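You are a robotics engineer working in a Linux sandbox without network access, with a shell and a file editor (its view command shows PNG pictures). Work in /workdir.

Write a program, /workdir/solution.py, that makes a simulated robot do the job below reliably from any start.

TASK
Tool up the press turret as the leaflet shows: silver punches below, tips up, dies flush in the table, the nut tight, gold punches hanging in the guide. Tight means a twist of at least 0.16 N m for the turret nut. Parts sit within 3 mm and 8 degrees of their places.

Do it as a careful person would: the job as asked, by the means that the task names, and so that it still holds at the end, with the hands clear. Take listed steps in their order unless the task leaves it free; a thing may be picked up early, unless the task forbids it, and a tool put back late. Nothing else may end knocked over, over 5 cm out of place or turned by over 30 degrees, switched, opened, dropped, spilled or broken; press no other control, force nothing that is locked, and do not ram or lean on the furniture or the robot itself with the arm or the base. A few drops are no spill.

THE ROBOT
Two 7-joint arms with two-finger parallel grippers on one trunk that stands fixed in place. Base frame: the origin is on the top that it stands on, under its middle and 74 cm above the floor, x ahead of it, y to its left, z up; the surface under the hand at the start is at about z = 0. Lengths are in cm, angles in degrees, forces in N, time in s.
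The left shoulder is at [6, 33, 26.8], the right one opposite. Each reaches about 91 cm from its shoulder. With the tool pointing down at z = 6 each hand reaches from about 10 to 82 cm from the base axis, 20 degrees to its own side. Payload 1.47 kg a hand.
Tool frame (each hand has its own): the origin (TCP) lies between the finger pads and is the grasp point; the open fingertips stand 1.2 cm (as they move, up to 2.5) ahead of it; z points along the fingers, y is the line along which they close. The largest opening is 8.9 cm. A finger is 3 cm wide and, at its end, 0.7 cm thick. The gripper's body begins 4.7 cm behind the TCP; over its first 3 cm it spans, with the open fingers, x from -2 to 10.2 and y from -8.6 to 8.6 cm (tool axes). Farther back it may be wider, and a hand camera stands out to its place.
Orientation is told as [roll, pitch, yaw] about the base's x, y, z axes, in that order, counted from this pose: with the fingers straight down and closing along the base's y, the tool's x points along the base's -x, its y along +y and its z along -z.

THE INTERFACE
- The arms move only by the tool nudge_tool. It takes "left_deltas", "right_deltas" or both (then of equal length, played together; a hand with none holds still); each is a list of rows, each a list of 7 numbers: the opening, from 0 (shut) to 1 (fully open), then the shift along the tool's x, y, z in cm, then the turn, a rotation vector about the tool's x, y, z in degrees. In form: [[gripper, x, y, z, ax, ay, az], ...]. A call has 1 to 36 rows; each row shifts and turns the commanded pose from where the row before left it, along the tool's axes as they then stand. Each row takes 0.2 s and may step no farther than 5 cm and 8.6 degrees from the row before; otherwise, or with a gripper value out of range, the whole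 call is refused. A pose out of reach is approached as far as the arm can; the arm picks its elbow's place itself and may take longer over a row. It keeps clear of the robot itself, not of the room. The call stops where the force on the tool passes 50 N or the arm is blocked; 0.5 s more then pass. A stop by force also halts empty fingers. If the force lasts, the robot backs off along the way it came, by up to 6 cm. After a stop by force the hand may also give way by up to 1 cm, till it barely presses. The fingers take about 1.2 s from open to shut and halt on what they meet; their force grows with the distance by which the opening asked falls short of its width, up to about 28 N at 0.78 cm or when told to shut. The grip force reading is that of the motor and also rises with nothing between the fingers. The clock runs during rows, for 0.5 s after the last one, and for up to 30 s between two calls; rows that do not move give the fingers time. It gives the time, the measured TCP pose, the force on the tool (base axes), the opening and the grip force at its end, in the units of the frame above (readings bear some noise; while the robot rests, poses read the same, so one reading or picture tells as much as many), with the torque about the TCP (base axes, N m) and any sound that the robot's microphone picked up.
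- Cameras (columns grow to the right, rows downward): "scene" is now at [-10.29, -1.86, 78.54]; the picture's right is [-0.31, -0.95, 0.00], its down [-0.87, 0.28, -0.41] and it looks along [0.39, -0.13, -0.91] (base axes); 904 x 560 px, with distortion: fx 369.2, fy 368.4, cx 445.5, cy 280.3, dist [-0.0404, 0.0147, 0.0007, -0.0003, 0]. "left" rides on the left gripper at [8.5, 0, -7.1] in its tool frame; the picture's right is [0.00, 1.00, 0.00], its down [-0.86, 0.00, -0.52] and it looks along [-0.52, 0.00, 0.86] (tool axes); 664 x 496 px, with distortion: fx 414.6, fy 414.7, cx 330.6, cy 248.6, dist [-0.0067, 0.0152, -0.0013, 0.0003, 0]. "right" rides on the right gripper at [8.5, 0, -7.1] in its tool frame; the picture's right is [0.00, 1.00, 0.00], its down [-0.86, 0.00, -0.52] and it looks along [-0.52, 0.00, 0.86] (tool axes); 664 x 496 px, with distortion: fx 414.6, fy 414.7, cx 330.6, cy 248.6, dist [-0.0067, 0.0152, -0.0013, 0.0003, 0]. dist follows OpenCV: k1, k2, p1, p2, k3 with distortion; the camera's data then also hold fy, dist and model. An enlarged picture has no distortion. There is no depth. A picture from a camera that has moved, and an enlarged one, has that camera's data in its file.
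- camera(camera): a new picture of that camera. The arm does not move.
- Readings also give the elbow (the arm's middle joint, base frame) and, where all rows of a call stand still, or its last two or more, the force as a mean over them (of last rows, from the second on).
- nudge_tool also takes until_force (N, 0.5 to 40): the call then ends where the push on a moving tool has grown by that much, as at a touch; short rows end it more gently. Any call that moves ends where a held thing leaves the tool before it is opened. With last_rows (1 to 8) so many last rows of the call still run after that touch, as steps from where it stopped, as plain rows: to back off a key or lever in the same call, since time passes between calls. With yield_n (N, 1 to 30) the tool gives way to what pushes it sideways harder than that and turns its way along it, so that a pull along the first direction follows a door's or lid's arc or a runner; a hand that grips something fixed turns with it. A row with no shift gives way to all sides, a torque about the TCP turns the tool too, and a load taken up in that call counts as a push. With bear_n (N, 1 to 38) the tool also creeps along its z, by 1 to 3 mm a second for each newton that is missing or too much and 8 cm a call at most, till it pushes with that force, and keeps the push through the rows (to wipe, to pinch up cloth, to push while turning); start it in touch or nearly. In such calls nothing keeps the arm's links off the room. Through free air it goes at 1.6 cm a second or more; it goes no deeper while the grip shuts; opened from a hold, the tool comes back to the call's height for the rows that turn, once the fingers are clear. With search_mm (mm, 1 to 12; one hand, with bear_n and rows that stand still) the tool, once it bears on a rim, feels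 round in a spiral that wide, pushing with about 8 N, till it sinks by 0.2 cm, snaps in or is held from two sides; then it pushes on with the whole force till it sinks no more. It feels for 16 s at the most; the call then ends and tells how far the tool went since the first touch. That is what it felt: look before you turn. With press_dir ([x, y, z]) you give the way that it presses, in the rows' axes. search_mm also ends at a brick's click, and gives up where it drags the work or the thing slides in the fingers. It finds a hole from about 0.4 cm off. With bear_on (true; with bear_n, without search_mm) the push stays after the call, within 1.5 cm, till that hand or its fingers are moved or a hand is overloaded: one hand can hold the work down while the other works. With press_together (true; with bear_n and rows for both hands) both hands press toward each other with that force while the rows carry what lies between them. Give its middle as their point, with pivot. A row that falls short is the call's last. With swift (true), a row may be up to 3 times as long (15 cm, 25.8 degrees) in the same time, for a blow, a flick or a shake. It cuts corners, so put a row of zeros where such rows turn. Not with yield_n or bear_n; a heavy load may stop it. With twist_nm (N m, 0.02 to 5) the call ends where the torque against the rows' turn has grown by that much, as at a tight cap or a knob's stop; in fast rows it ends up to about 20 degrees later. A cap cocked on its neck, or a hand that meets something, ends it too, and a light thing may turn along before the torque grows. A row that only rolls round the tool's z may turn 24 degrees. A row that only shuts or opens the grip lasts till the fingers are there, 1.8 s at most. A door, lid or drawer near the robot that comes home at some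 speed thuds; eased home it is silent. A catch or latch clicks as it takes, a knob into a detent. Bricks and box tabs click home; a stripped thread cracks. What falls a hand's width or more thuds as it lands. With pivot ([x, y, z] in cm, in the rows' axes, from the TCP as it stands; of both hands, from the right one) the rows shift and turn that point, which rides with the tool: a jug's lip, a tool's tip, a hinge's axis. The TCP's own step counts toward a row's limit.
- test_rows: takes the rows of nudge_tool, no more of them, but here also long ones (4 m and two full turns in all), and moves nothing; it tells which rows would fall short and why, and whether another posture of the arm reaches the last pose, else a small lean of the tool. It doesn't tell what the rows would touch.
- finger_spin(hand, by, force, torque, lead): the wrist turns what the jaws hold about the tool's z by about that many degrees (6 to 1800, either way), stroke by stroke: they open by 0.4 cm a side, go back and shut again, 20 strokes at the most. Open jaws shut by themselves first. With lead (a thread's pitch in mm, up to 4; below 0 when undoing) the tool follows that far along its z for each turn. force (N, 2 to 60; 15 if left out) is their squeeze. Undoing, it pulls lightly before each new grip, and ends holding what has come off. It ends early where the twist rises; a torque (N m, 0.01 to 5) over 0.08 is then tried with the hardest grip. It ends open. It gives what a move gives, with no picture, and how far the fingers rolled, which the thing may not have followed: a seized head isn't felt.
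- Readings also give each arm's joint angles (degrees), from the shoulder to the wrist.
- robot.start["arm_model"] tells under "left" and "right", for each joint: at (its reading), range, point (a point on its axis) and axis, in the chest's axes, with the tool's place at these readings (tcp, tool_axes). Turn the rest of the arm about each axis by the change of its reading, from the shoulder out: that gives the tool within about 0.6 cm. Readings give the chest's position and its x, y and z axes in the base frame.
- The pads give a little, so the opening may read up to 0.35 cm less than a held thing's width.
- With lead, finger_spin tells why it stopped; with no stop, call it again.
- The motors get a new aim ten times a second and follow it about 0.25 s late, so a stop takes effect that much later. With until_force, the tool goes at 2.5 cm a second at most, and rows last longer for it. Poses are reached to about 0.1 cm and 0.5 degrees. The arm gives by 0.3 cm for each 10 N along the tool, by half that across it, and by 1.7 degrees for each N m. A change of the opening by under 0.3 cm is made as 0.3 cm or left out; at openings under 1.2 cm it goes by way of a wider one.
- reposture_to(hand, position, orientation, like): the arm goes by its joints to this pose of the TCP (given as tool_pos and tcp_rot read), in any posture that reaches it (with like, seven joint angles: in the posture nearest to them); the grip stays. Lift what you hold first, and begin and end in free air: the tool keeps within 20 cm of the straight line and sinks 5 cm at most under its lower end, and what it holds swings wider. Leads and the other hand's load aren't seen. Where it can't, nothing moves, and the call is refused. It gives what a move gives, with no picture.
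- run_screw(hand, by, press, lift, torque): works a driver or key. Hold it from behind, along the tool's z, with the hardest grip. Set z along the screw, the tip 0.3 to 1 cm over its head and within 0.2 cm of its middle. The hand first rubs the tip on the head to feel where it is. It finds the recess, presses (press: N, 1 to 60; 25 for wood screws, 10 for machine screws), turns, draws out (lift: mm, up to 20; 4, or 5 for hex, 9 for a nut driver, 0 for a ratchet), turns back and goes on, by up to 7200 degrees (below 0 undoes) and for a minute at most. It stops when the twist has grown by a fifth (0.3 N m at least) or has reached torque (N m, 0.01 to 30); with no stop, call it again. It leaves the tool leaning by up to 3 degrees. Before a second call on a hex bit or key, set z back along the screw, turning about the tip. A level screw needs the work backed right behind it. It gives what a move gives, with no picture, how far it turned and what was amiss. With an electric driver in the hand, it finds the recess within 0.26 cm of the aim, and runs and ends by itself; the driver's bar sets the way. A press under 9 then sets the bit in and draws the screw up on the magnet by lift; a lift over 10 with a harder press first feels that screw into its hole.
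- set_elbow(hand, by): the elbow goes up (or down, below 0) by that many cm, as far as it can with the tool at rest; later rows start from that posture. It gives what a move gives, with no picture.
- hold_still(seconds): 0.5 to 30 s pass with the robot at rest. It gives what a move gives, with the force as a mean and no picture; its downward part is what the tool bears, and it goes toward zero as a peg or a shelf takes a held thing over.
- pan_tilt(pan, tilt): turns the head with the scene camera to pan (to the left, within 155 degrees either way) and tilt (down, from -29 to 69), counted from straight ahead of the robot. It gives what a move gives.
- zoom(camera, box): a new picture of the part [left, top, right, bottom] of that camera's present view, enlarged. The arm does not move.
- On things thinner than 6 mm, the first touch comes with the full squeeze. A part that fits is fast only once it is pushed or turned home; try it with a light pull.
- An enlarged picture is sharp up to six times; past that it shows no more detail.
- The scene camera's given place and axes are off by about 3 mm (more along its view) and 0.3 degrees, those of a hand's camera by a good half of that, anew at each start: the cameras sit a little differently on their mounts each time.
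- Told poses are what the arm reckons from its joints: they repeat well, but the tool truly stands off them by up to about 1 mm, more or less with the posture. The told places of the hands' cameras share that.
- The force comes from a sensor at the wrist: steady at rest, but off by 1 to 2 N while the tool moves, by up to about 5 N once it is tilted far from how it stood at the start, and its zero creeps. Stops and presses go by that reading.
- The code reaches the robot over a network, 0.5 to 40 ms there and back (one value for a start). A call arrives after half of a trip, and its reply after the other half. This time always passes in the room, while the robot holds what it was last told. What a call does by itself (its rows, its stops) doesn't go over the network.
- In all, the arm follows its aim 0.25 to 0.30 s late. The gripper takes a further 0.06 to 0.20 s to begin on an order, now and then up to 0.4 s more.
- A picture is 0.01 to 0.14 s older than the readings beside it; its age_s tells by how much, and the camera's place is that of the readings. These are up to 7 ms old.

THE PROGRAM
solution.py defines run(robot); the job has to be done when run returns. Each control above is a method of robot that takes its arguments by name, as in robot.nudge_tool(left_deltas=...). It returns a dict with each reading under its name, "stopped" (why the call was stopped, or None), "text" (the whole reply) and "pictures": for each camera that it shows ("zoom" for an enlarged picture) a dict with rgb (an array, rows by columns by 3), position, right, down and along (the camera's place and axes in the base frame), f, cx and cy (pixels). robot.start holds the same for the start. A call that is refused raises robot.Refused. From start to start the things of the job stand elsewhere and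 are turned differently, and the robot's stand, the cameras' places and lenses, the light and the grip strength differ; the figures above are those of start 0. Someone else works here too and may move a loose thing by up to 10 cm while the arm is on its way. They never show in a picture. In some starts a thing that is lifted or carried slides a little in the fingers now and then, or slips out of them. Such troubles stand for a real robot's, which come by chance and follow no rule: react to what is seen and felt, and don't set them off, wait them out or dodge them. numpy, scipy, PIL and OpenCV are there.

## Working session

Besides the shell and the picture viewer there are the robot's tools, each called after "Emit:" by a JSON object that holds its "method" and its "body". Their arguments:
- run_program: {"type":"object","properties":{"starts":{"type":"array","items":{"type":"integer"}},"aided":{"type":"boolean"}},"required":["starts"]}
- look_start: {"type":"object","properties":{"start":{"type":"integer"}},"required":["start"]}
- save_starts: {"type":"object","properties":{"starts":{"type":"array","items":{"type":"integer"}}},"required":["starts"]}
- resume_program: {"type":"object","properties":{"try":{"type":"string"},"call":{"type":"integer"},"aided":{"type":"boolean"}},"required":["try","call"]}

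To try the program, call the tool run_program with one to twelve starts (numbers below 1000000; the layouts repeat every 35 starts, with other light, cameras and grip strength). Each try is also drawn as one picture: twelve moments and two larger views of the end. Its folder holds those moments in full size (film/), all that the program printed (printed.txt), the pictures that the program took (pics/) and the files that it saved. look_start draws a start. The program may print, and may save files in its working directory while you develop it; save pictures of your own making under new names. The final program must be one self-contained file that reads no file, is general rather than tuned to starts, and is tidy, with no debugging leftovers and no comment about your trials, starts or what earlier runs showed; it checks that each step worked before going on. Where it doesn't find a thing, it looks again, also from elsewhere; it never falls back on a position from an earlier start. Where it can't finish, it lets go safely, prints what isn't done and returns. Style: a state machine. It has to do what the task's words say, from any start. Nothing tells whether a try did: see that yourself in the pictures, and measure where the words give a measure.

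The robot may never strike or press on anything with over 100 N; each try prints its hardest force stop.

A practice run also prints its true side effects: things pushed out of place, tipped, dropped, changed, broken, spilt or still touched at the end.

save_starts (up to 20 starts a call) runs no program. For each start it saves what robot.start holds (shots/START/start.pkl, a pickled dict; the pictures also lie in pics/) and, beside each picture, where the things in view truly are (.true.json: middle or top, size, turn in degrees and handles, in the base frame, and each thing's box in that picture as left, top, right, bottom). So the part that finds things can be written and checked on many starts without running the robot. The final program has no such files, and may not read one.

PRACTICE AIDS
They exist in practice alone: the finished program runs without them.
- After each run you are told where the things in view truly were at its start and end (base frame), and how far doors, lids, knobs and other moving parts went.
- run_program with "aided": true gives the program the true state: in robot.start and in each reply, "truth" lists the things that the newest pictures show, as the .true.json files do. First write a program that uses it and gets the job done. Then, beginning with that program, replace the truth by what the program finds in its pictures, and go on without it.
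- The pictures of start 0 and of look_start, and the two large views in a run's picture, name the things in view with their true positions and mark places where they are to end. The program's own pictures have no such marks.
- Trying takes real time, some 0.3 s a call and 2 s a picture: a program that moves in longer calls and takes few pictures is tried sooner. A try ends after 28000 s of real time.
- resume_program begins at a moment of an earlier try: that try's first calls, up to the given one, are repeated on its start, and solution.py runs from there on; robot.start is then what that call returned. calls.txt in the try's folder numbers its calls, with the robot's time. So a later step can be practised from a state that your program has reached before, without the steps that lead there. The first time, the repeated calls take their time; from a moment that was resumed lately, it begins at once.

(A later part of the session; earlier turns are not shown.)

```bash
cd /workdir; cat > lst.py <<'E'
import json,pickle,sys
for s in map(int,sys.argv[1:]):
    T={}
    for c in ('scene','left','right'):
        for t in json.load(open(f'shots/{s}/pics/000_{c}.true.json'))['things']:
            if 'centre' not in t or 'size' not in t: print('ODD',t); continue
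            T[(t['name'],tuple(t['centre']))]=t
    st=pickle.load(open(f'shots/{s}/start.pkl','rb'))
    print('==',s,st['left_tool_pos'],st['right_tool_pos'],st['head pan, tilt'],st['chest position'], len(T))
    for k in sorted(T):
        t=T[k]; print('  ',t['name'],t['centre'],t['yaw'],t['tilt'],t['foot_top_z'],{a:b for a,b in t.items() if a not in('name','centre','size','yaw','tilt','foot_top_z','box')} or '')
E
python3 lst.py $(seq 12 34) | grep -E "ODD|==|table|guide|nut| [1-9][0-9]* \[|\[0.0" 
```

```text
ODD {'name': 'work t-shirt', 'centre': [54.2, -51.7, 4.4], 'corners': [[62.7, -61.8, 0.2], [60.5, -44.2, 6.1], [45.2, -44.6, 0.3], [47.7, -66.5, 0.7]], 'top_z': 14.4, 'own_corners': [[44.8, -52.6, 0.4], [55.2, -49.8, 0.2], [46.1, -64.6, 1.2], [47.3, -45.8, 0.1]], 'lies_open': 0.12, 'neck': [65.2, -55.0, 0.4], 'box': [500, 113, 598, 199]}
ODD {'name': 'work t-shirt', 'centre': [54.2, -51.7, 4.4], 'corners': [[62.7, -61.8, 0.2], [60.5, -44.2, 6.1], [45.2, -44.6, 0.3], [47.7, -66.5, 0.7]], 'top_z': 14.4, 'own_corners': [[44.8, -52.6, 0.4], [55.2, -49.8, 0.2], [46.1, -64.6, 1.2], [47.3, -45.8, 0.1]], 'lies_open': 0.12, 'neck': [65.2, -55.0, 0.4], 'box': [-6, 231, 2, 264]}
ODD {'name': 'work t-shirt', 'centre': [54.2, -51.7, 4.4], 'corners': [[62.7, -61.8, 0.2], [60.5, -44.2, 6.1], [45.2, -44.6, 0.3], [47.7, -66.5, 0.7]], 'top_z': 14.4, 'own_corners': [[44.8, -52.6, 0.4], [55.2, -49.8, 0.2], [46.1, -64.6, 1.2], [47.3, -45.8, 0.1]], 'lies_open': 0.12, 'neck': [65.2, -55.0, 0.4], 'box': [20, 171, 292, 420]}
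== 12 [39.11, -1.72, 36.62] [39.9, -37.99, 28.59] [-19.9, 61.7] [0.0, 0.01, 26.82] 15
   die table [39.7, -23.0, 4.4] -32.0 0 [0.8, 8.0] 
   punch guide [37.4, -40.2, 2.6] -90.0 0 [0.8, 4.4] 
   turret die [45.1, 5.3, 1.2] -92.0 90 [-0.2, 2.6] 
   turret leaflet [58.5, -13.0, 13.3] -90.0 0 [0.0, 26.5] 
   turret nut [42.4, -10.6, 1.7] 126.0 0 [0.8, 2.6] 
== 13 [35.84, 43.72, 37.86] [38.95, 4.24, 32.0] [27.3, 62.7] [-0.0, 0.01, 26.81] 16
   die table [37.4, 3.5, 4.4] -90.0 0 [0.8, 8.0] 
   punch guide [37.4, -10.2, 2.6] -90.0 0 [0.8, 4.4] 
   turret die [45.4, 35.6, 1.2] -93.0 90 [-0.5, 2.8] 
   turret die [45.4, 43.5, 1.2] 87.0 90 [-0.2, 2.6] 
   turret nut [40.0, 14.5, 1.7] -35.0 0 [0.8, 2.6] 
   upper punch [24.9, -20.3, 0.8] -23.0 86 [-0.8, 2.3] 
== 14 [46.27, -0.15, 35.05] [38.53, -41.27, 37.7] [-13.9, 60.8] [0.0, -0.01, 26.79] 16
   die table [37.4, -26.5, 4.4] -90.0 0 [0.8, 8.0] 
   lower punch [46.6, 18.1, 0.8] -92.0 94 [-0.6, 2.1] 
   punch guide [37.4, -40.2, 2.6] -90.0 0 [0.8, 4.4] 
   turret die [44.0, -6.4, 1.3] -100.0 25 [-0.1, 2.7] 
   turret nut [42.7, -16.7, 1.7] -139.0 0 [0.8, 2.6] 
== 15 [39.17, -1.33, 37.96] [39.9, -44.64, 37.17] [-13.7, 60.4] [-0.02, 0.01, 26.8] 16
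   die table [37.4, -26.5, 4.4] -90.0 0 [0.8, 8.0] 
   lower punch [27.9, 27.9, 3.4] 97.0 0 [0.0, 6.8] 
   punch guide [37.4, -40.2, 2.6] -90.0 0 [0.8, 4.4] 
   turret die [45.3, -3.3, 1.2] -92.0 90 [-0.5, 2.8] 
   turret nut [41.3, -14.0, 1.7] -180.0 0 [0.8, 2.6] 
== 16 [38.96, 3.83, 28.38] [40.39, -49.75, 29.18] [-22.0, 62.5] [-0.01, -0.01, 26.81] 16
   die table [40.6, -26.8, 4.4] -91.0 0 [0.8, 8.0] 
   punch guide [37.4, -40.2, 2.6] -90.0 0 [0.8, 4.4] 
   turret die [43.9, 10.7, 1.3] -151.0 27 [-0.2, 2.9] 
   turret die [44.0, 20.0, 1.3] 157.0 25 [-0.2, 2.8] 
== 17 [46.25, 0.93, 35.74] [37.45, -38.16, 31.2] [-13.9, 61.2] [-0.02, -0.01, 26.83] 16
   die table [37.6, -32.2, 4.4] 166.0 0 [0.8, 8.0] 
   punch guide [36.7, -47.8, 2.5] 67.0 8 [-0.2, 5.2] 
   turret nut [42.6, -12.9, 1.7] -148.0 0 [0.8, 2.6] 
== 18 [38.77, -5.7, 30.98] [37.46, -51.89, 30.25] [0.0, 63.1] [-0.02, 0.0, 26.79] 16
   die table [37.4, -26.5, 4.4] -90.0 0 [0.8, 8.0] 
   lower punch [28.1, 28.2, 3.4] 90.0 0 [0.0, 6.8] 
   punch guide [37.4, -40.2, 2.6] -90.0 0 [0.8, 4.4] 
   turret die [43.8, 11.9, 1.4] 100.0 29 [-0.1, 2.8] 
   turret die [43.9, 17.1, 1.3] 176.0 26 [0.0, 2.7] 
== 19 [46.31, -0.58, 35.51] [33.57, -44.79, 34.32] [-12.2, 60.3] [-0.02, -0.02, 26.79] 16
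   die table [40.3, -25.3, 4.4] -69.0 0 [0.8, 8.0] 
   punch guide [37.4, -40.2, 2.6] -90.0 0 [0.8, 4.4] 
   turret die [40.1, 21.9, 1.3] -58.0 26 [-0.2, 2.9] 
== 20 [46.21, -2.91, 33.36] [41.98, -48.12, 37.85] [-20.1, 62.2] [-0.0, -0.03, 26.81] 16
   die table [37.4, -26.5, 4.4] -90.0 0 [0.8, 8.0] 
   punch guide [37.4, -40.2, 2.6] -90.0 0 [0.8, 4.4] 
   turret die [42.9, 21.1, 1.4] 41.0 32 [-0.1, 2.9] 
   turret die [43.8, -17.9, 1.4] 113.0 31 [-0.2, 3.0] 
   turret die [43.9, -13.2, 1.4] -8.0 28 [-0.1, 2.8] 
== 21 [46.22, 2.38, 32.54] [40.52, -49.66, 29.92] [-10.8, 58.9] [0.01, -0.01, 26.79] 16
   die table [37.4, -26.5, 4.4] -90.0 0 [0.8, 8.0] 
   lower punch [32.6, 26.2, 3.4] 36.0 0 [0.0, 6.8] 
   punch guide [36.0, -47.3, 2.6] -137.0 9 [-0.3, 5.5] 
   turret nut [38.0, -8.0, 1.7] 162.0 0 [0.8, 2.6] 
== 22 [38.71, -5.71, 28.27] [31.81, -47.44, 29.34] [-7.6, 61.6] [0.01, 0.01, 26.81] 16
   die table [37.4, -26.5, 4.4] -90.0 0 [0.8, 8.0] 
   punch guide [37.4, -40.2, 2.6] -90.0 0 [0.8, 4.4] 
   turret die [45.1, 20.8, 1.2] 109.0 90 [-0.2, 2.6] 
== 23 [39.09, -2.32, 36.69] [36.66, -38.85, 31.31] [-6.0, 61.0] [0.01, -0.02, 26.8] 16
   die table [37.4, -26.5, 4.4] -90.0 0 [0.8, 8.0] 
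   lower punch [27.4, 24.9, 3.4] 87.0 0 [0.0, 6.8] 
   lower punch [42.9, 21.8, 3.4] -64.0 0 [0.0, 6.8] 
   punch guide [37.4, -40.2, 2.6] -90.0 0 [0.8, 4.4] 
   turret die [35.8, 22.0, 1.3] 126.0 25 [-0.2, 2.8] 
   turret die [44.0, -15.9, 1.3] -82.0 25 [-0.1, 2.7] 
   turret nut [24.3, 13.1, 1.7] -102.0 0 [0.8, 2.6] 
== 24 [46.28, 1.15, 36.73] [40.06, -37.48, 32.45] [-22.2, 61.7] [0.02, -0.02, 26.8] 16
   die table [36.9, -32.3, 4.4] -85.0 0 [0.8, 8.0] 
   lower punch [47.6, 4.8, 0.8] -96.0 94 [-0.6, 2.1] 
   punch guide [34.8, -48.0, 2.5] 85.0 8 [-0.1, 5.0] 
   turret die [44.0, 18.6, 1.3] 38.0 26 [-0.2, 2.9] 
   turret nut [37.2, -16.7, 1.7] 147.0 0 [0.8, 2.6] 
== 25 [42.34, 48.16, 31.25] [46.22, 2.17, 29.41] [23.5, 62.5] [0.01, -0.0, 26.8] 16
   die table [40.5, 5.5, 4.4] -21.0 0 [0.8, 8.0] 
   punch guide [37.4, -10.2, 2.6] -90.0 0 [0.8, 4.4] 
   turret leaflet [58.5, 17.0, 13.3] -90.0 0 [0.0, 26.5] 
   turret nut [40.8, 18.3, 1.7] 136.0 0 [0.8, 2.6] 
== 26 [46.2, 2.86, 29.64] [42.65, -43.62, 36.74] [-16.4, 61.5] [-0.01, 0.01, 26.79] 16
   die table [39.7, -22.1, 4.4] -45.0 0 [0.8, 8.0] 
   punch guide [37.0, -44.7, 2.6] -157.0 0 [0.8, 4.4] 
   turret die [44.0, 6.0, 1.3] -144.0 25 [-0.2, 2.8] 
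   turret nut [42.6, 16.7, 1.7] -85.0 0 [0.8, 2.6] 
== 27 [31.78, 4.18, 37.97] [39.36, -39.78, 31.97] [-10.9, 59.8] [0.01, 0.01, 26.79] 16
   die table [40.1, -26.5, 4.4] -23.0 0 [0.8, 8.0] 
   lower punch [38.9, 24.3, 3.4] 140.0 0 [0.0, 6.8] 
   punch guide [37.4, -40.2, 2.6] -90.0 0 [0.8, 4.4] 
   turret die [43.8, 18.6, 1.4] -100.0 32 [-0.1, 2.9] 
   turret nut [37.2, 0.6, 1.7] -84.0 0 [0.8, 2.6] 
== 28 [38.23, 37.51, 31.73] [39.04, 3.29, 28.75] [14.3, 59.8] [0.0, -0.0, 26.8] 16
   die table [40.2, 5.7, 4.4] 146.0 0 [0.8, 8.0] 
   lower punch [46.3, 32.5, 1.5] 55.0 79 [-0.3, 3.3] 
   punch guide [37.9, -16.4, 2.6] 179.0 0 [0.8, 4.4] 
   turret die [45.1, 19.2, 1.2] -93.0 90 [-0.2, 2.6] 
   turret leaflet [58.5, 17.0, 13.3] -90.0 0 [0.0, 26.5] 
   turret nut [37.0, 18.2, 1.7] 34.0 0 [0.8, 2.6] 
ODD {'name': 'work t-shirt', 'centre': [54.2, -51.7, 4.4], 'corners': [[62.7, -61.8, 0.2], [60.5, -44.2, 6.1], [45.2, -44.6, 0.3], [47.7, -66.5, 0.7]], 'top_z': 14.4, 'own_corners': [[44.8, -52.6, 0.4], [55.2, -49.8, 0.2], [46.1, -64.6, 1.2], [47.3, -45.8, 0.1]], 'lies_open': 0.12, 'neck': [65.2, -55.0, 0.4], 'box': [517, 128, 609, 214]}
ODD {'name': 'work t-shirt', 'centre': [54.2, -51.7, 4.4], 'corners': [[62.7, -61.8, 0.2], [60.5, -44.2, 6.1], [45.2, -44.6, 0.3], [47.7, -66.5, 0.7]], 'top_z': 14.4, 'own_corners': [[44.8, -52.6, 0.4], [55.2, -49.8, 0.2], [46.1, -64.6, 1.2], [47.3, -45.8, 0.1]], 'lies_open': 0.12, 'neck': [65.2, -55.0, 0.4], 'box': [-6, 215, 40, 354]}
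ODD {'name': 'work t-shirt', 'centre': [54.2, -51.7, 4.4], 'corners': [[62.7, -61.8, 0.2], [60.5, -44.2, 6.1], [45.2, -44.6, 0.3], [47.7, -66.5, 0.7]], 'top_z': 14.4, 'own_corners': [[44.8, -52.6, 0.4], [55.2, -49.8, 0.2], [46.1, -64.6, 1.2], [47.3, -45.8, 0.1]], 'lies_open': 0.12, 'neck': [65.2, -55.0, 0.4], 'box': [94, 140, 329, 357]}
== 29 [31.79, -3.8, 37.83] [40.63, -41.98, 35.3] [-16.2, 60.8] [0.0, 0.01, 26.8] 15
   die table [37.4, -26.5, 4.4] -90.0 0 [0.8, 8.0] 
   lower punch [27.4, 27.7, 3.4] -38.0 0 [0.0, 6.8] 
   punch guide [37.4, -40.2, 2.6] -90.0 0 [0.8, 4.4] 
   turret nut [37.8, -16.4, 1.7] -93.0 0 [0.8, 2.6] 
== 30 [51.95, 3.67, 27.32] [33.58, -31.86, 37.12] [3.0, 51.7] [0.0, -0.01, 26.8] 16
   die table [37.4, -26.5, 4.4] -90.0 0 [0.8, 8.0] 
   punch guide [37.6, -44.0, 2.6] 95.0 0 [0.8, 4.4] 
== 31 [40.35, 22.72, 33.39] [37.75, -10.34, 34.63] [10.8, 62.0] [-0.01, 0.02, 26.81] 16
   die table [40.6, -6.7, 4.4] -66.0 0 [0.8, 8.0] 
   punch guide [37.4, -20.2, 2.6] -90.0 0 [0.8, 4.4] 
   turret die [43.9, 35.4, 1.4] -126.0 27 [-0.2, 2.9] 
== 32 [39.12, -2.27, 37.37] [38.56, -46.86, 32.48] [-7.4, 59.2] [0.0, -0.01, 26.8] 16
   die table [37.4, -26.5, 4.4] -90.0 0 [0.8, 8.0] 
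   lower punch [28.0, 25.4, 3.4] 73.0 0 [0.0, 6.8] 
   punch guide [37.4, -40.2, 2.6] -90.0 0 [0.8, 4.4] 
   turret nut [43.9, -16.7, 1.3] 8.0 28 [-0.3, 3.0] 
== 33 [46.19, -2.13, 35.69] [37.79, -49.97, 34.79] [-9.7, 61.6] [-0.02, 0.03, 26.8] 16
   die table [37.4, -26.5, 4.4] -90.0 0 [0.8, 8.0] 
   punch guide [36.4, -47.3, 2.6] 94.0 9 [-0.1, 5.2] 
== 34 [45.49, -8.4, 29.45] [42.7, -47.73, 28.37] [-33.2, 54.4] [-0.0, -0.01, 26.81] 16
   die table [37.4, -26.5, 4.4] -90.0 0 [0.8, 8.0] 
   punch guide [36.5, -46.3, 2.6] 161.0 0 [0.8, 4.4] 
```

```bash
cd /workdir; cat > solution.py <<'E'
import numpy as np
def run(robot):
    r=robot.zoom(camera='left',box=[0,230,440,496]); print(r['text'])
    r=robot.zoom(camera='left',box=[20,230,220,360])
    r=robot.zoom(camera='left',box=[220,230,420,360])
    r=robot.zoom(camera='left',box=[0,340,220,496])
    r=robot.zoom(camera='left',box=[220,340,440,496])
    r=robot.zoom(camera='scene',box=[380,160,560,310])
    print(r['pictures']['zoom'].keys(), r['pictures']['zoom']['rgb'].shape)
    print([a for a in dir(robot) if not a.startswith('__')])
    r=robot.camera(camera='left'); print(r.keys()); print(r.get('truth'))
E
```

```text
(no output)
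```

Emit:
{"method": "run_program", "body": {"starts": [0], "aided": true}}

```text
start 0: the program ran to its end; ended at 0 s after 7 calls; force stops 0; side effects: none; picture: runs/004_start0/film.png
truly, at the start (base frame, cm): die table middle [39.3, -22.8, 4.4], turned 17.0 degrees; punch guide middle [37.1, -38.9, 2.6], turned 101.0 degrees; lower punch middle [33.9, -7.7, 4.2], turned -122.0 degrees; turret die middle [22.1, 7.2, 1.7], turned -91.0 degrees; lower punch middle [25.8, 2.7, 4.2], turned 146.0 degrees; turret die middle [41.7, -4.9, 1.7], turned -114.0 degrees; upper punch middle [27.3, -30.2, 4.2], turned -99.0 degrees; lower punch middle [41.0, 1.1, 4.2], turned 87.0 degrees; turret die middle [38.3, 5.6, 1.7], turned -100.0 degrees; upper punch middle [25.3, -24.0, 4.2], turned 151.0 degrees; lower punch middle [24.8, 13.5, 4.2], turned 149.0 degrees; turret die middle [35.0, 9.9, 1.7], turned 101.0 degrees; upper punch middle [28.9, -25.4, 4.2], turned 79.0 degrees; lower punch middle [8.3, 21.3, 3.4], turned -80.0 degrees; turret die middle [44.0, 14.7, 1.3], turned -81.0 degrees; turret nut middle [45.1, -12.8, 1.5], turned -98.0 degrees
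truly, at the end (base frame, cm): die table middle [39.3, -22.8, 4.4], turned 17.0 degrees; punch guide middle [37.1, -38.9, 2.6], turned 101.0 degrees; lower punch middle [33.9, -7.7, 4.2], turned -122.0 degrees; turret die middle [22.1, 7.2, 1.7], turned -91.0 degrees; lower punch middle [25.8, 2.7, 4.2], turned 146.0 degrees; turret die middle [41.7, -4.9, 1.7], turned -114.0 degrees; upper punch middle [27.3, -30.2, 4.2], turned -99.0 degrees; lower punch middle [41.0, 1.1, 4.2], turned 87.0 degrees; turret die middle [38.3, 5.6, 1.7], turned -100.0 degrees; upper punch middle [25.3, -24.0, 4.2], turned 151.0 degrees; lower punch middle [24.8, 13.5, 4.2], turned 149.0 degrees; turret die middle [35.0, 9.9, 1.7], turned 101.0 degrees; upper punch middle [28.9, -25.4, 4.2], turned 79.0 degrees; lower punch middle [8.3, 21.3, 3.4], turned -80.0 degrees; turret die middle [44.0, 14.7, 1.3], turned -81.0 degrees; turret nut middle [45.1, -12.8, 1.5], turned -98.0 degrees
1.51 times; it has an f, cx and cy of its own
dict_keys(['position', 'right', 'down', 'along', 'f', 'cx', 'cy', 'age_s', 'rgb']) (564, 904, 3)
['Refused', '_answer', '_n', 'start']
dict_keys(['stopped', 'text', 'taken', 'truth', 'pictures'])
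[{'name': 'die table', 'centre': [39.3, -22.8, 4.4], 'size': [10.4, 10.4, 7.2], 'yaw': 17.0, 'tilt': 0, 'foot_top_z': [0.8, 8.0]}, {'name': 'punch guide', 'centre': [37.1, -38.9, 2.6], 'size': [10.4, 10.4, 3.6], 'yaw': 101.0, 'tilt': 0, 'foot_top_z': [0.8, 4.4]}, {'name': 'lower punch', 'centre': [33.9, -7.7, 4.2], 'size': [1.9, 1.9, 6.8], 'yaw': -122.0, 'tilt': 0, 'foot_top_z': [0.8, 7.6]}, {'name': 'turret die', 'centre': [22.1, 7.2, 1.7], 'size': [2.4, 2.4, 1.8], 'yaw': -91.0, 'tilt': 0, 'foot_top_z': [0.8, 2.6]}, {'name': 'lower punch', 'centre': [25.8, 2.7, 4.2], 'size': [1.9, 1.9, 6.8], 'yaw': 146.0, 'tilt': 0, 'foot_top_z': [0.8, 7.6]}, {'name': 'turret die', 'centre': [41.7, -4.9, 1.7], 'size': [2.4, 2.4, 1.8], 'yaw': -114.0, 'tilt': 0, 'foot_top_z': [0.8, 2.6]}, {'name': 'upper punch', 'centre': [27.3, -30.2, 4.2], 'size': [1.9, 1.9, 6.8], 'yaw': -99.0, 'tilt': 0, 'foot_top_z': [0.8, 7.6]}, {'name': 'lower punch', 'centre': [41.0, 1.1, 4.2], 'size': [1.9, 1.9, 6.8], 'yaw': 87.0, 'tilt': 0, 'foot_top_z': [0.8, 7.6]}, {'name': 'turret die', 'centre': [38.3, 5.6, 1.7], 'size': [2.4, 2.4, 1.8], 'yaw': -100.0, 'tilt': 0, 'foot_top_z': [0.8, 2.6]}, {'name': 'upper punch', 'centre': [25.3, -24.0, 4.2], 'size': [1.9, 1.9, 6.8], 'yaw': 151.0, 'tilt': 0, 'foot_top_z': [0.8, 7.6]}, {'name': 'lower punch', 'centre': [24.8, 13.5, 4.2], 'size': [1.9, 1.9, 6.8], 'yaw': 149.0, 'tilt': 0, 'foot_top_z': [0.8, 7.6]}, {'name': 'turret die', 'centre': [35.0, 9.9, 1.7], 'size': [2.4, 2.4, 1.8], 'yaw': 101.0, 'tilt': 0, 'foot_top_z': [0.8, 2.6]}, {'name': 'upper punch', 'centre': [28.9, -25.4, 4.2], 'size': [1.9, 1.9, 6.8], 'yaw': 79.0, 'tilt': 0, 'foot_top_z': [0.8, 7.6]}, {'name': 'lower punch', 'centre': [8.3, 21.3, 3.4], 'size': [1.9, 1.9, 6.8], 'yaw': -80.0, 'tilt': 0, 'foot_top_z':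 [0.0, 6.8]}, {'name': 'turret die', 'centre': [44.0, 14.7, 1.3], 'size': [2.4, 2.4, 1.8], 'yaw': -81.0, 'tilt': 25, 'foot_top_z': [-0.1, 2.7]}, {'name': 'turret nut', 'centre': [45.1, -12.8, 1.5], 'size': [3.2, 3.2, 1.8], 'yaw': -98.0, 'tilt': 90, 'foot_top_z': [-0.6, 3.6]}]
```

```bash
cd /workdir; ls -R runs/004_start0; cat runs/004_start0/calls.txt
```

```text
runs/004_start0:
calls.txt
film
film.png
pics
printed.txt
solution.py

runs/004_start0/film:
00_0s.png
01_0s.png
02_0s.png
03_0s.png
04_0s.png
05_0s.png
06_0s.png
07_0s.png
08_0s.png
09_0s.png
10_0s.png
11_0s.png

runs/004_start0/pics:
000_left.json
000_left.png
000_right.json
000_right.png
000_scene.json
000_scene.png
001_zoom.json
001_zoom.png
002_zoom.json
002_zoom.png
003_zoom.json
003_zoom.png
004_zoom.json
004_zoom.png
005_zoom.json
005_zoom.png
006_zoom.json
006_zoom.png
007_left.json
007_left.png
1 0.1 s zoom
2 0.1 s zoom
3 0.1 s zoom
4 0.1 s zoom
5 0.1 s zoom
6 0.1 s zoom
7 0.2 s camera
```

View /workdir/runs/004_start0/film.png

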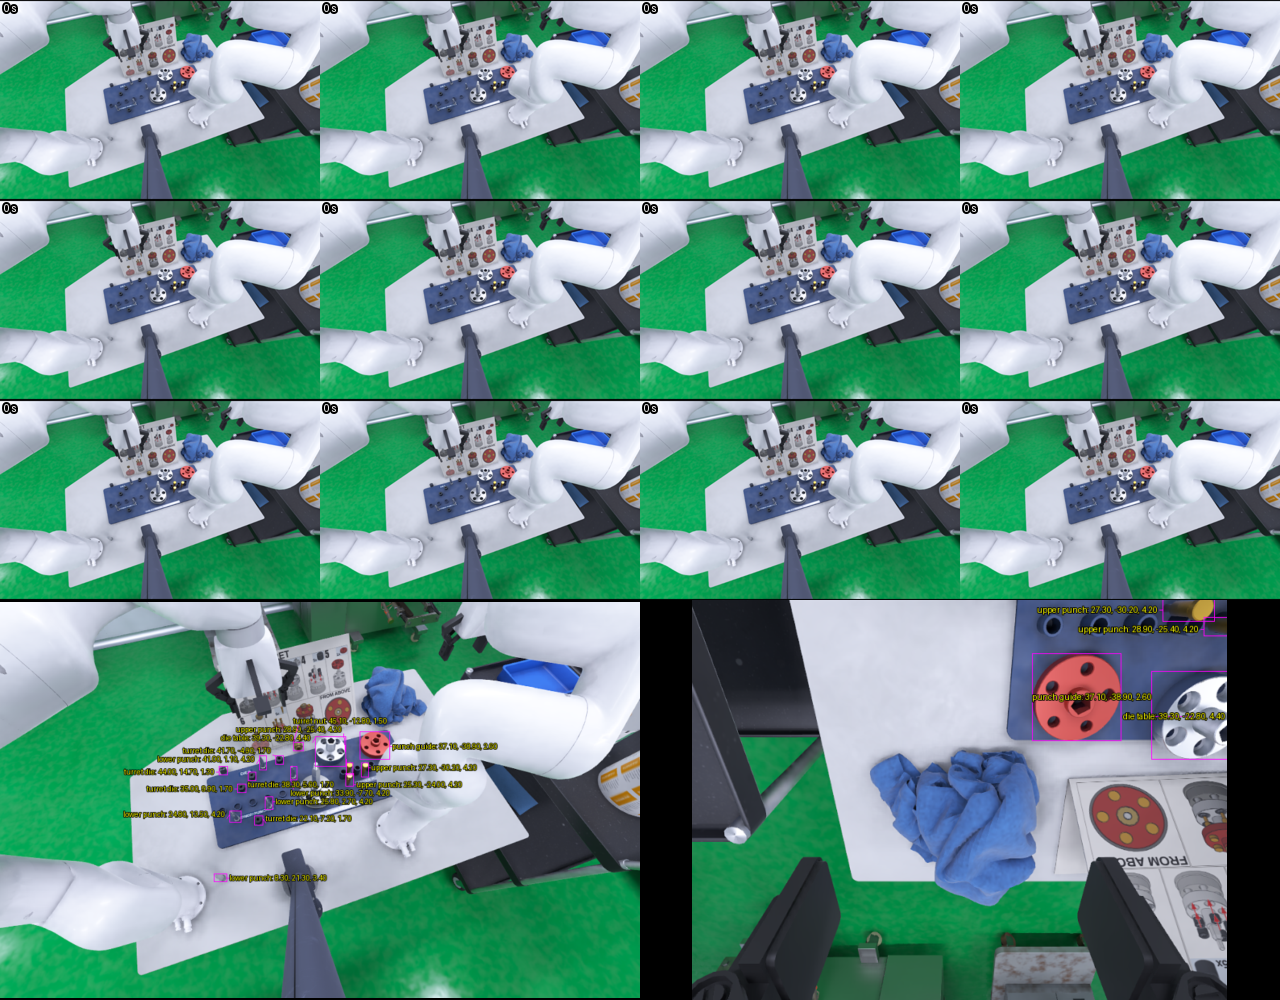

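```bash
cd /workdir; mkdir -p tmp; python3 -c "
from PIL import Image
ims=[Image.open(f'runs/004_start0/pics/00{i}_zoom.png').rotate(180) for i in (5,4,3,2)]
print([i.size for i in ims])
W=Image.new('RGB',(1808,1300))
W.paste(ims[0],(0,0));W.paste(ims[1],(904,0));W.paste(ims[2],(0,650));W.paste(ims[3],(904,650))
W.save('tmp/a.png')
"
```

```text
[(664, 498), (664, 498), (664, 498), (664, 498)]
```

View /workdir/tmp/a.png

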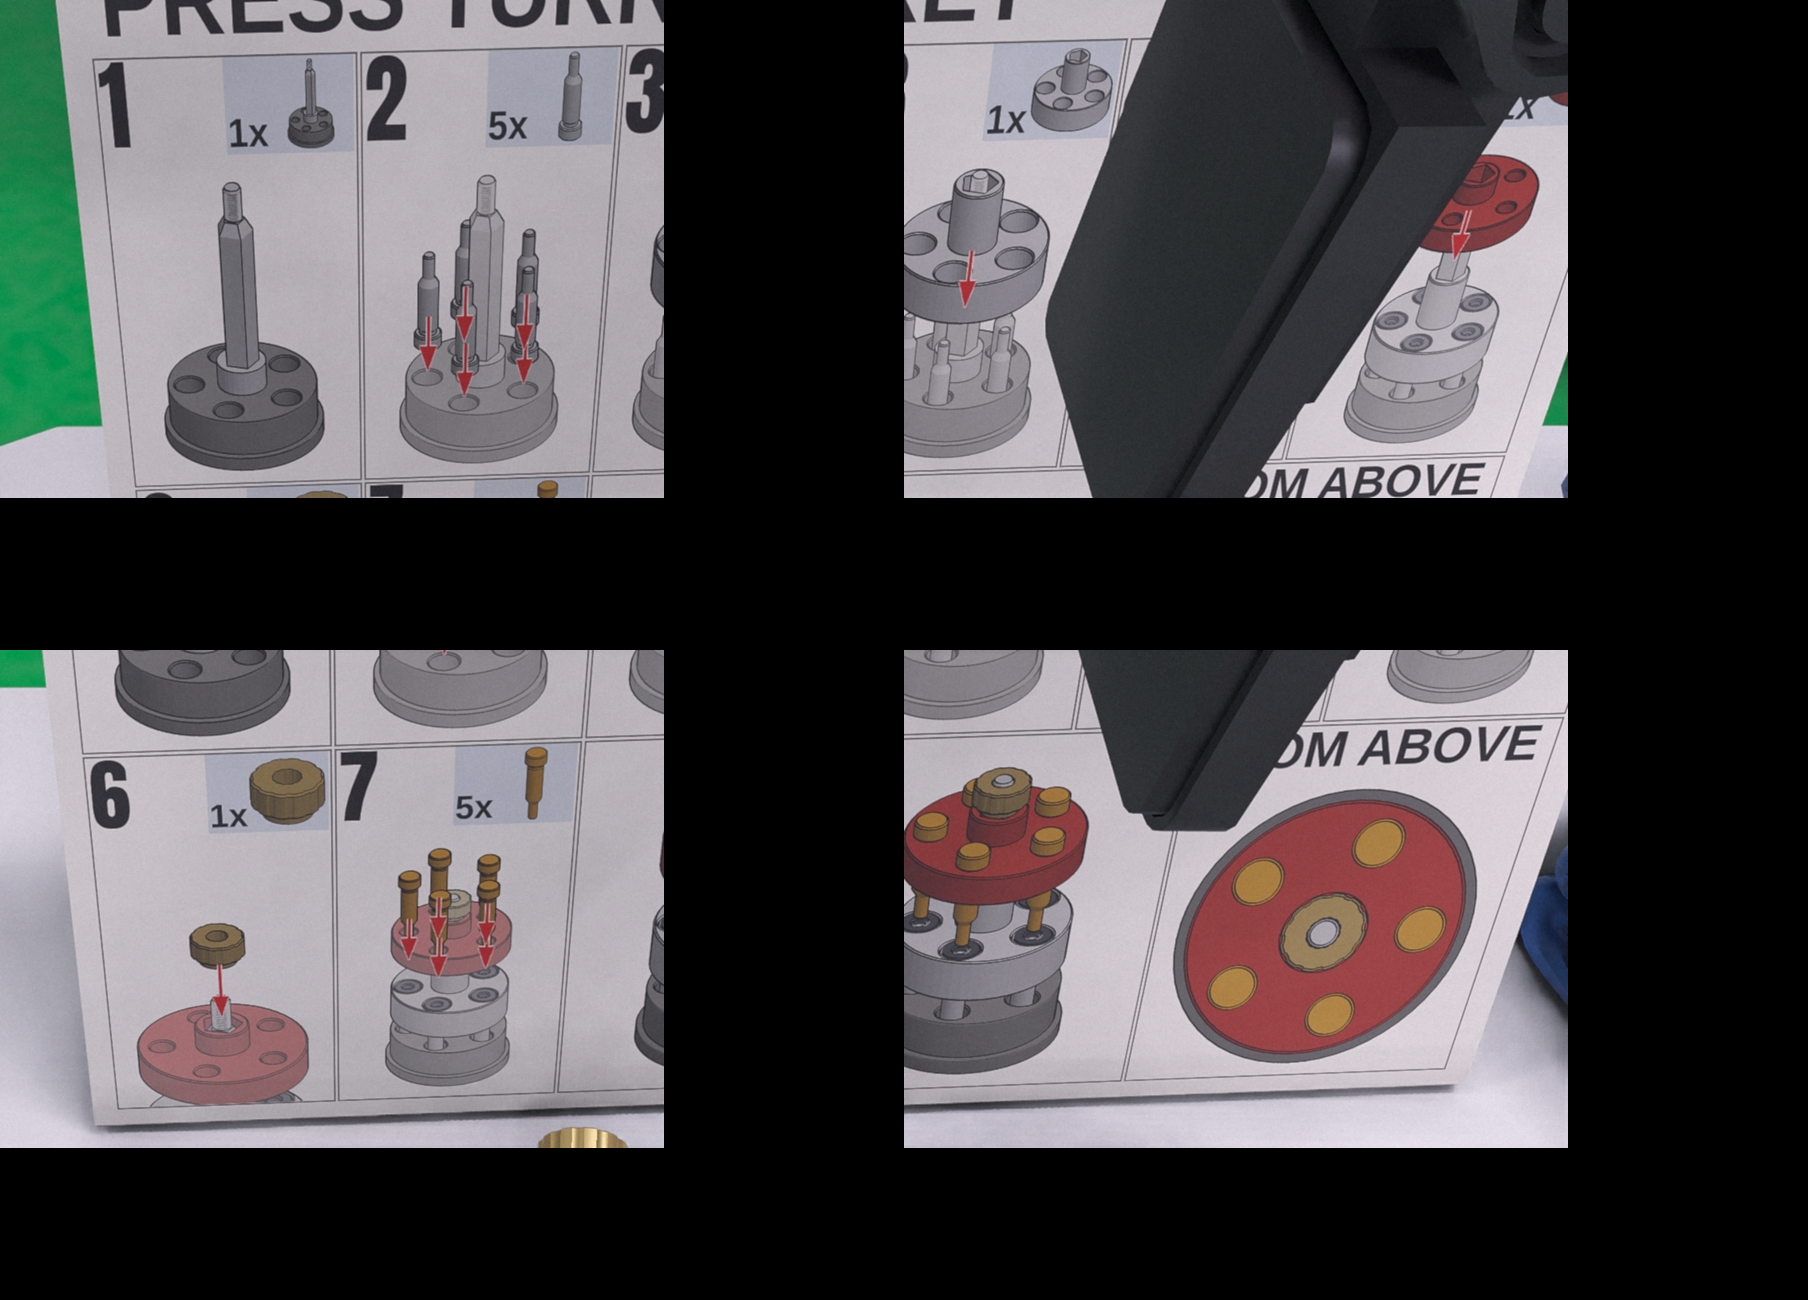

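View /workdir/runs/004_start0/pics/006_zoom.png

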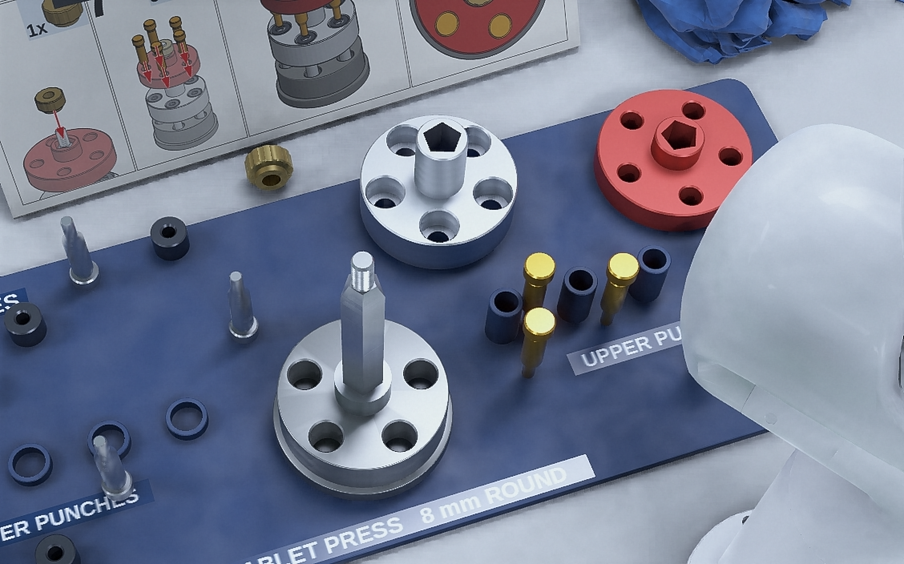

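```bash
cd /workdir; python3 -c "
from PIL import Image, ImageDraw
import pickle
W=Image.new('RGB',(1800,1120))
for k,s in enumerate([4,7,8,11,13,14,17,21,24,25,28,30,31,32,33,34]):
    st=pickle.load(open(f'shots/{s}/start.pkl','rb'))
    im=Image.fromarray(st['pictures']['scene']['rgb']).crop((200,100,700,410)).resize((450,280))
    ImageDraw.Draw(im).text((5,5),str(s),fill=(255,0,0))
    W.paste(im,(k%4*450,k//4*280))
W.save('tmp/a.png')
"
```

```text
(no output)
```

View /workdir/tmp/a.png

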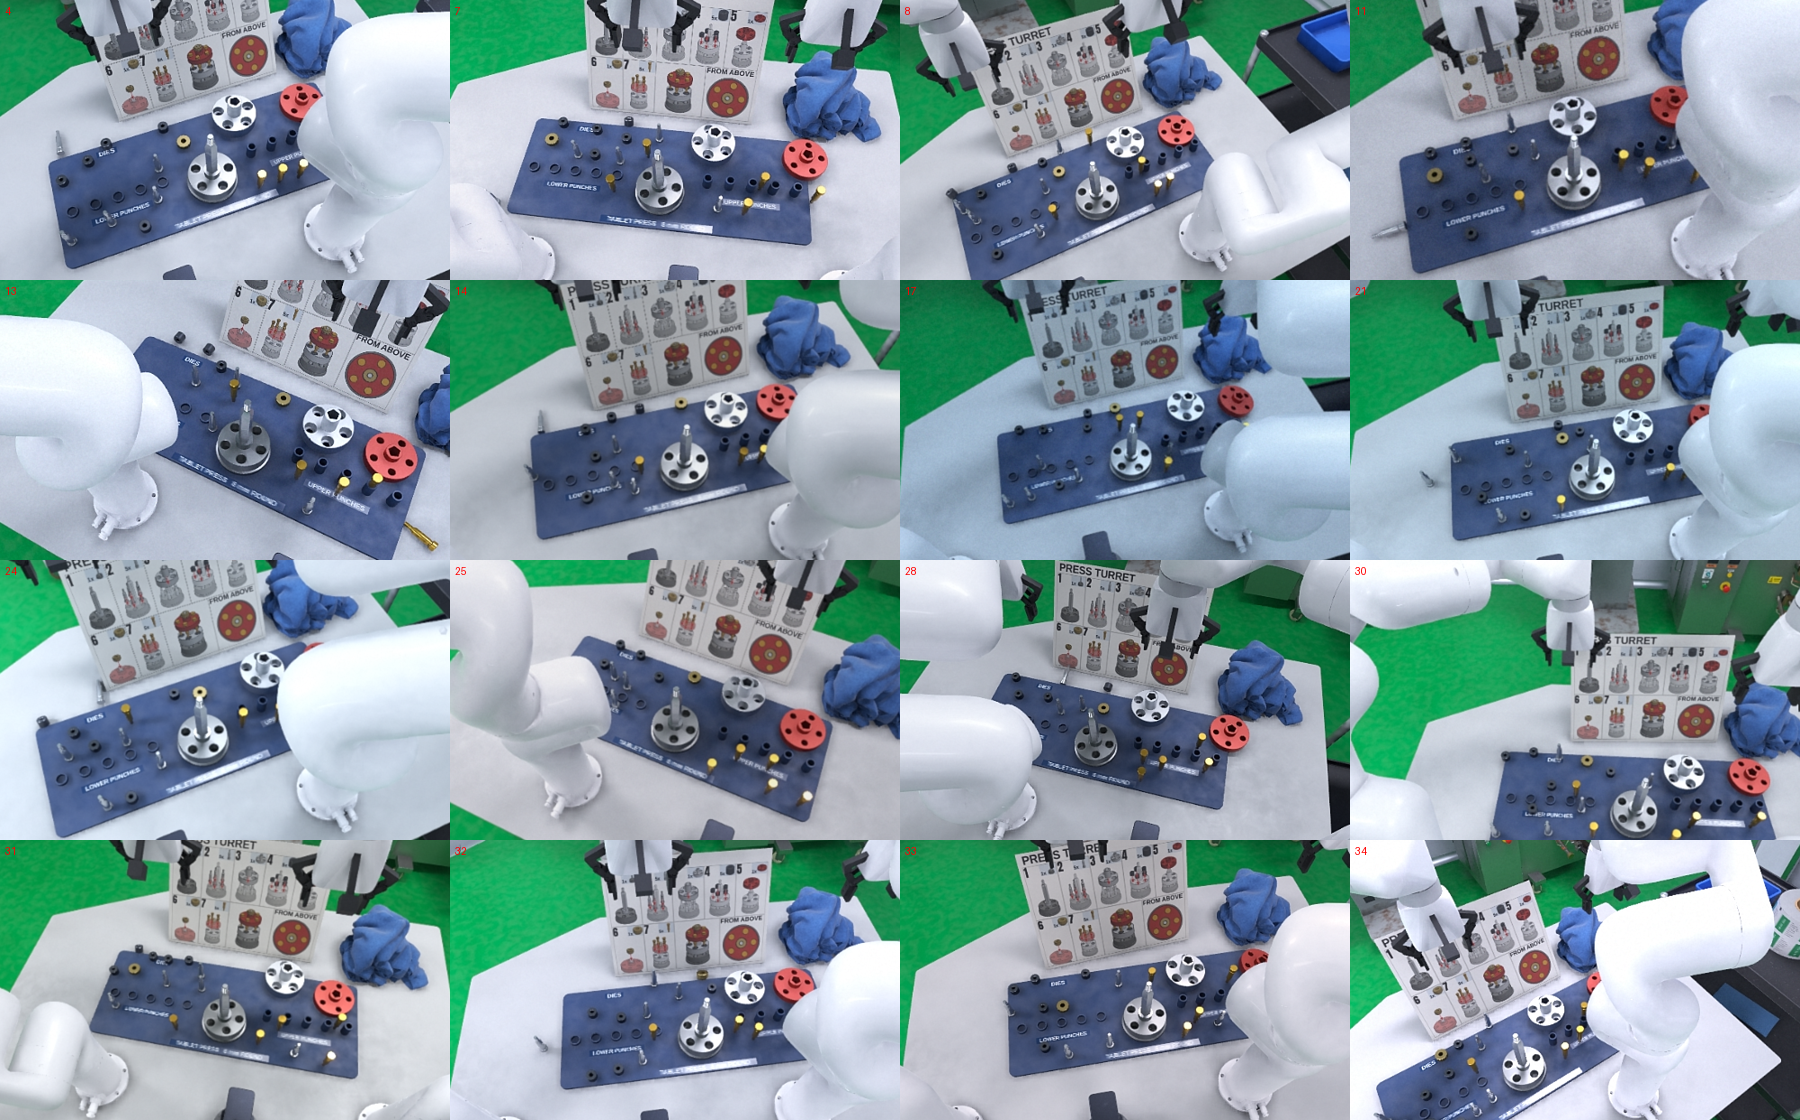

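```bash
cd /workdir; cat > dev.py <<'E'
import numpy as np, time, pickle
from scipy.spatial.transform import Rotation as Ro
R0=np.diag([-1.,1,-1])
def rpy(r): return Ro.from_euler('xyz',r,degrees=True).as_matrix()@R0
def ori(yaw,tilt=0):
    return Ro.from_euler('z',yaw,degrees=True).as_matrix()@R0@Ro.from_euler('y',tilt,degrees=True).as_matrix()
class D:
    def __init__(s,robot):
        s.r=robot; s.st=dict(robot.start); s.g={h:min(1,s.st[h+'_width']/8.9) if s.st[h+'_finger_force']<5 else 0 for h in('left','right')}
    def upd(s,r):
        s.st.update({k:v for k,v in r.items()}); return r
    def pose(s,h): return np.array(s.st[h+'_tool_pos']),rpy(s.st[h+'_tcp_rot'])
    def rows(s,h,p,R,step=4.5,g=None,n=None):
        p0,Ra=s.pose(h); p=np.array(p,float)
        if R is None: R=Ra
        rv=Ro.from_matrix(Ra.T@R).as_rotvec()
        n=n or int(max(1,np.ceil(np.linalg.norm(p-p0)/step),np.ceil(np.degrees(np.linalg.norm(rv))/8)))
        out=[]; Rc=Ra
        if g is not None: s.g[h]=g
        for i in range(n):
            out.append([s.g[h],*(Rc.T@(p-p0)/n),*np.degrees(rv/n)]); Rc=Rc@Ro.from_rotvec(rv/n).as_matrix()
        return [[float(x) for x in r] for r in out]
    def go(s,h,p,R=None,step=4.5,g=None,**kw):
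        t=time.time()
        r=s.upd(s.r.nudge_tool(**{h+'_deltas':s.rows(h,p,R,step,g)},**kw))
        print('go',h,np.round(p,2),'->',r[h+'_tool_pos'],r[h+'_tcp_rot'],'F',r[h+'_contact_force'],'w',r[h+'_width'],r[h+'_finger_force'],r['stopped'],'t',r['clock'],'q',r[h+'_joint angles'],'rt %.1f'%(time.time()-t),list(r.get('pictures',{})))
        return r
    def grip(s,h,g):
        s.g[h]=g
        r=s.upd(s.r.nudge_tool(**{h+'_deltas':[[g,0,0,0,0,0,0]]})); print('grip',r[h+'_width'],r[h+'_finger_force'],r[h+'_contact_force'],r[h+'_tool_pos'],r['clock']); return r
def proj(c,P):
    d=np.asarray(P,float)-c['position']; x=d@c['right']/(d@c['along']); y=d@c['down']/(d@c['along'])
    if 'dist' in c:
        k1,k2,p1,p2,k3=c['dist']; r2=x*x+y*y; k=1+k1*r2+k2*r2*r2
        x,y=x*k+2*p1*x*y+p2*(r2+2*x*x),y*k+p1*(r2+2*y*y)+2*p2*x*y
    return np.stack([c['f']*x+c['cx'],c.get('fy',c['f'])*y+c['cy']],-1)
E
cat > solution.py <<'E'
import sys,os; print(os.getcwd(), os.listdir('.')); sys.path.insert(0,'/workdir')
from dev import *
def run(robot):
    d=D(robot)
    r=d.go('left',[32,-13,30],ori(0)); print(r['text']); print(r.keys())
    r=d.go('left',[38,-13,25],ori(0,-30))
    t=time.time(); r=robot.camera(camera='left'); print(time.time()-t)
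    r=d.go('left',[20,-13,25],ori(0,0))
    r=robot.camera(camera='left')
    r=d.go('left',[26,5,20],ori(-90,40))
    r=robot.camera(camera='left')
    r=robot.camera(camera='scene')
E
```

```text
(no output)
```

Emit:
{"method": "run_program", "body": {"starts": [0]}}

```text
start 0: the program ran to its end; ended at 8 s after 8 calls; force stops 0; side effects: none; picture: runs/005_start0/film.png
truly, at the start (base frame, cm): die table middle [39.3, -22.8, 4.4], turned 17.0 degrees; punch guide middle [37.1, -38.9, 2.6], turned 101.0 degrees; lower punch middle [33.9, -7.7, 4.2], turned -122.0 degrees; turret die middle [22.1, 7.2, 1.7], turned -91.0 degrees; lower punch middle [25.8, 2.7, 4.2], turned 146.0 degrees; turret die middle [41.7, -4.9, 1.7], turned -114.0 degrees; upper punch middle [27.3, -30.2, 4.2], turned -99.0 degrees; lower punch middle [41.0, 1.1, 4.2], turned 87.0 degrees; turret die middle [38.3, 5.6, 1.7], turned -100.0 degrees; upper punch middle [25.3, -24.0, 4.2], turned 151.0 degrees; lower punch middle [24.8, 13.5, 4.2], turned 149.0 degrees; turret die middle [35.0, 9.9, 1.7], turned 101.0 degrees; upper punch middle [28.9, -25.4, 4.2], turned 79.0 degrees; lower punch middle [8.3, 21.3, 3.4], turned -80.0 degrees; turret die middle [44.0, 14.7, 1.3], turned -81.0 degrees; turret nut middle [45.1, -12.8, 1.5], turned -98.0 degrees
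truly, at the end (base frame, cm): die table middle [39.3, -22.8, 4.4], turned 17.0 degrees; punch guide middle [37.1, -38.9, 2.6], turned 101.0 degrees; lower punch middle [33.9, -7.7, 4.2], turned -122.0 degrees; turret die middle [22.1, 7.2, 1.7], turned -91.0 degrees; lower punch middle [25.8, 2.7, 4.2], turned 146.0 degrees; upper punch middle [27.3, -30.2, 4.2], turned -99.0 degrees; lower punch middle [41.0, 1.1, 4.2], turned 87.0 degrees; turret die middle [38.3, 5.6, 1.7], turned -100.0 degrees; upper punch middle [25.3, -24.0, 4.2], turned 151.0 degrees; lower punch middle [24.8, 13.5, 4.2], turned 149.0 degrees; turret die middle [35.0, 9.9, 1.7], turned 101.0 degrees; upper punch middle [28.9, -25.4, 4.2], turned 79.0 degrees; lower punch middle [8.3, 21.3, 3.4], turned -80.0 degrees; turret die middle [44.0, 14.7, 1.3], turned -81.0 degrees; turret nut middle [45.1, -12.8, 1.5], turned -98.0 degrees; turret hub middle [25.5, -13.0, 10.1], turned -90.0 degrees
/workdir/runs/005_start0 ['.link', 'solution.py', 'printed.txt', 'pics']
go left [ 32 -13  30] -> [31.99, -13.03, 29.98] [0.1, 0.0, -0.1] F [0.0, 0.0, -0.1] w 8.87 0.1 None t 1.4 q [45.7, 10.2, 16.5, 93.1, -3.0, 77.2, -117.4] rt 0.8 []
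clock: 1.4
left_tool_pos: [31.99, -13.03, 29.98]
left_tcp_rot: [0.1, 0.0, -0.1]
left_contact_force: [0.0, 0.0, -0.1]
left_ft_torque: [-0.01, 0.02, 0.0]
left_width: 8.87
left_finger_force: 0.1
left_joint angles: [45.7, 10.2, 16.5, 93.1, -3.0, 77.2, -117.4]
left_elbow: [12.01, 24.69, 54.79]
right_tool_pos: [35.06, -53.62, 37.1]
right_tcp_rot: [0.0, 0.0, 0.0]
right_contact_force: [-0.2, 0.1, 0.2]
right_ft_torque: [-0.01, -0.02, 0.0]
right_width: 8.87
right_finger_force: 0.0
right_joint angles: [-54.8, -23.9, 14.9, 115.9, 6.0, 87.4, 138.6]
right_elbow: [2.89, -26.29, 55.59]
left joints allow a turn about the tool's z of: [60.0, -290.0]
chest position: [-0.01, 0.0, 26.8]
chest axes: [[1.0, -0.0001, 0.0], [0.0001, 1.0, 0.0], [0.0, 0.0, 1.0]]
head pan, tilt: [-18.0, 65.6]
dict_keys(['stopped', 'text', 'clock', 'left_tool_pos', 'left_tcp_rot', 'left_contact_force', 'left_ft_torque', 'left_width', 'left_finger_force', 'left_joint angles', 'left_elbow', 'right_tool_pos', 'right_tcp_rot', 'right_contact_force', 'right_ft_torque', 'right_width', 'right_finger_force', 'right_joint angles', 'right_elbow', "left joints allow a turn about the tool's z of", 'chest position', 'chest axes', 'head pan, tilt', 'pictures'])
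go left [ 38 -13  25] -> [38.01, -13.02, 25.12] [-0.2, -29.9, 0.4] F [0.8, -0.2, 0.0] w 8.87 0.1 None t 2.7 q [50.0, 7.6, 14.7, 110.3, -36.2, 54.1, -95.7] rt 0.7 []
0.6068897247314453
go left [ 20 -13  25] -> [19.95, -12.91, 24.85] [-0.1, 0.0, -0.3] F [0.1, 0.1, 0.0] w 8.87 0.1 None t 4.5 q [51.5, 1.2, 21.8, 112.3, -0.5, 66.5, -106.9] rt 0.9 []
go left [26  5 20] -> [26.05, 4.99, 20.12] [0.2, 39.8, -90.0] F [0.5, -0.2, 0.2] w 8.87 0.0 None t 7.8 q [-5.7, 37.2, 85.7, 111.8, -36.8, 109.9, -175.3] rt 1.8 []
```

```bash
cd /workdir; ls runs/005_start0/pics; cat > mont.py <<'E'
import sys
from PIL import Image, ImageDraw
def mont(files,out='tmp/a.png',cols=2,scale=1.0):
    ims=[Image.open(f).convert('RGB') for f in files]
    w=int(max(i.width for i in ims)*scale); h=int(max(i.height for i in ims)*scale)
    W=Image.new('RGB',(w*cols,h*((len(ims)+cols-1)//cols)))
    for k,(i,f) in enumerate(zip(ims,files)):
        i=i.resize((int(i.width*scale),int(i.height*scale)),Image.LANCZOS); ImageDraw.Draw(i).text((4,4),f.split('/')[-1],fill=(255,0,0))
        W.paste(i,(k%cols*w,k//cols*h))
    W.save(out)
if __name__=='__main__': mont(sys.argv[3:],cols=int(sys.argv[1]),scale=float(sys.argv[2]))
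E
python3 mont.py 2 1 $(ls runs/005_start0/pics/*.png | tail -4)
```

```text
000_left.json
000_left.png
000_right.json
000_right.png
000_scene.json
000_scene.png
003_left.json
003_left.png
005_left.json
005_left.png
008_left.json
008_left.png
009_scene.json
009_scene.png
```

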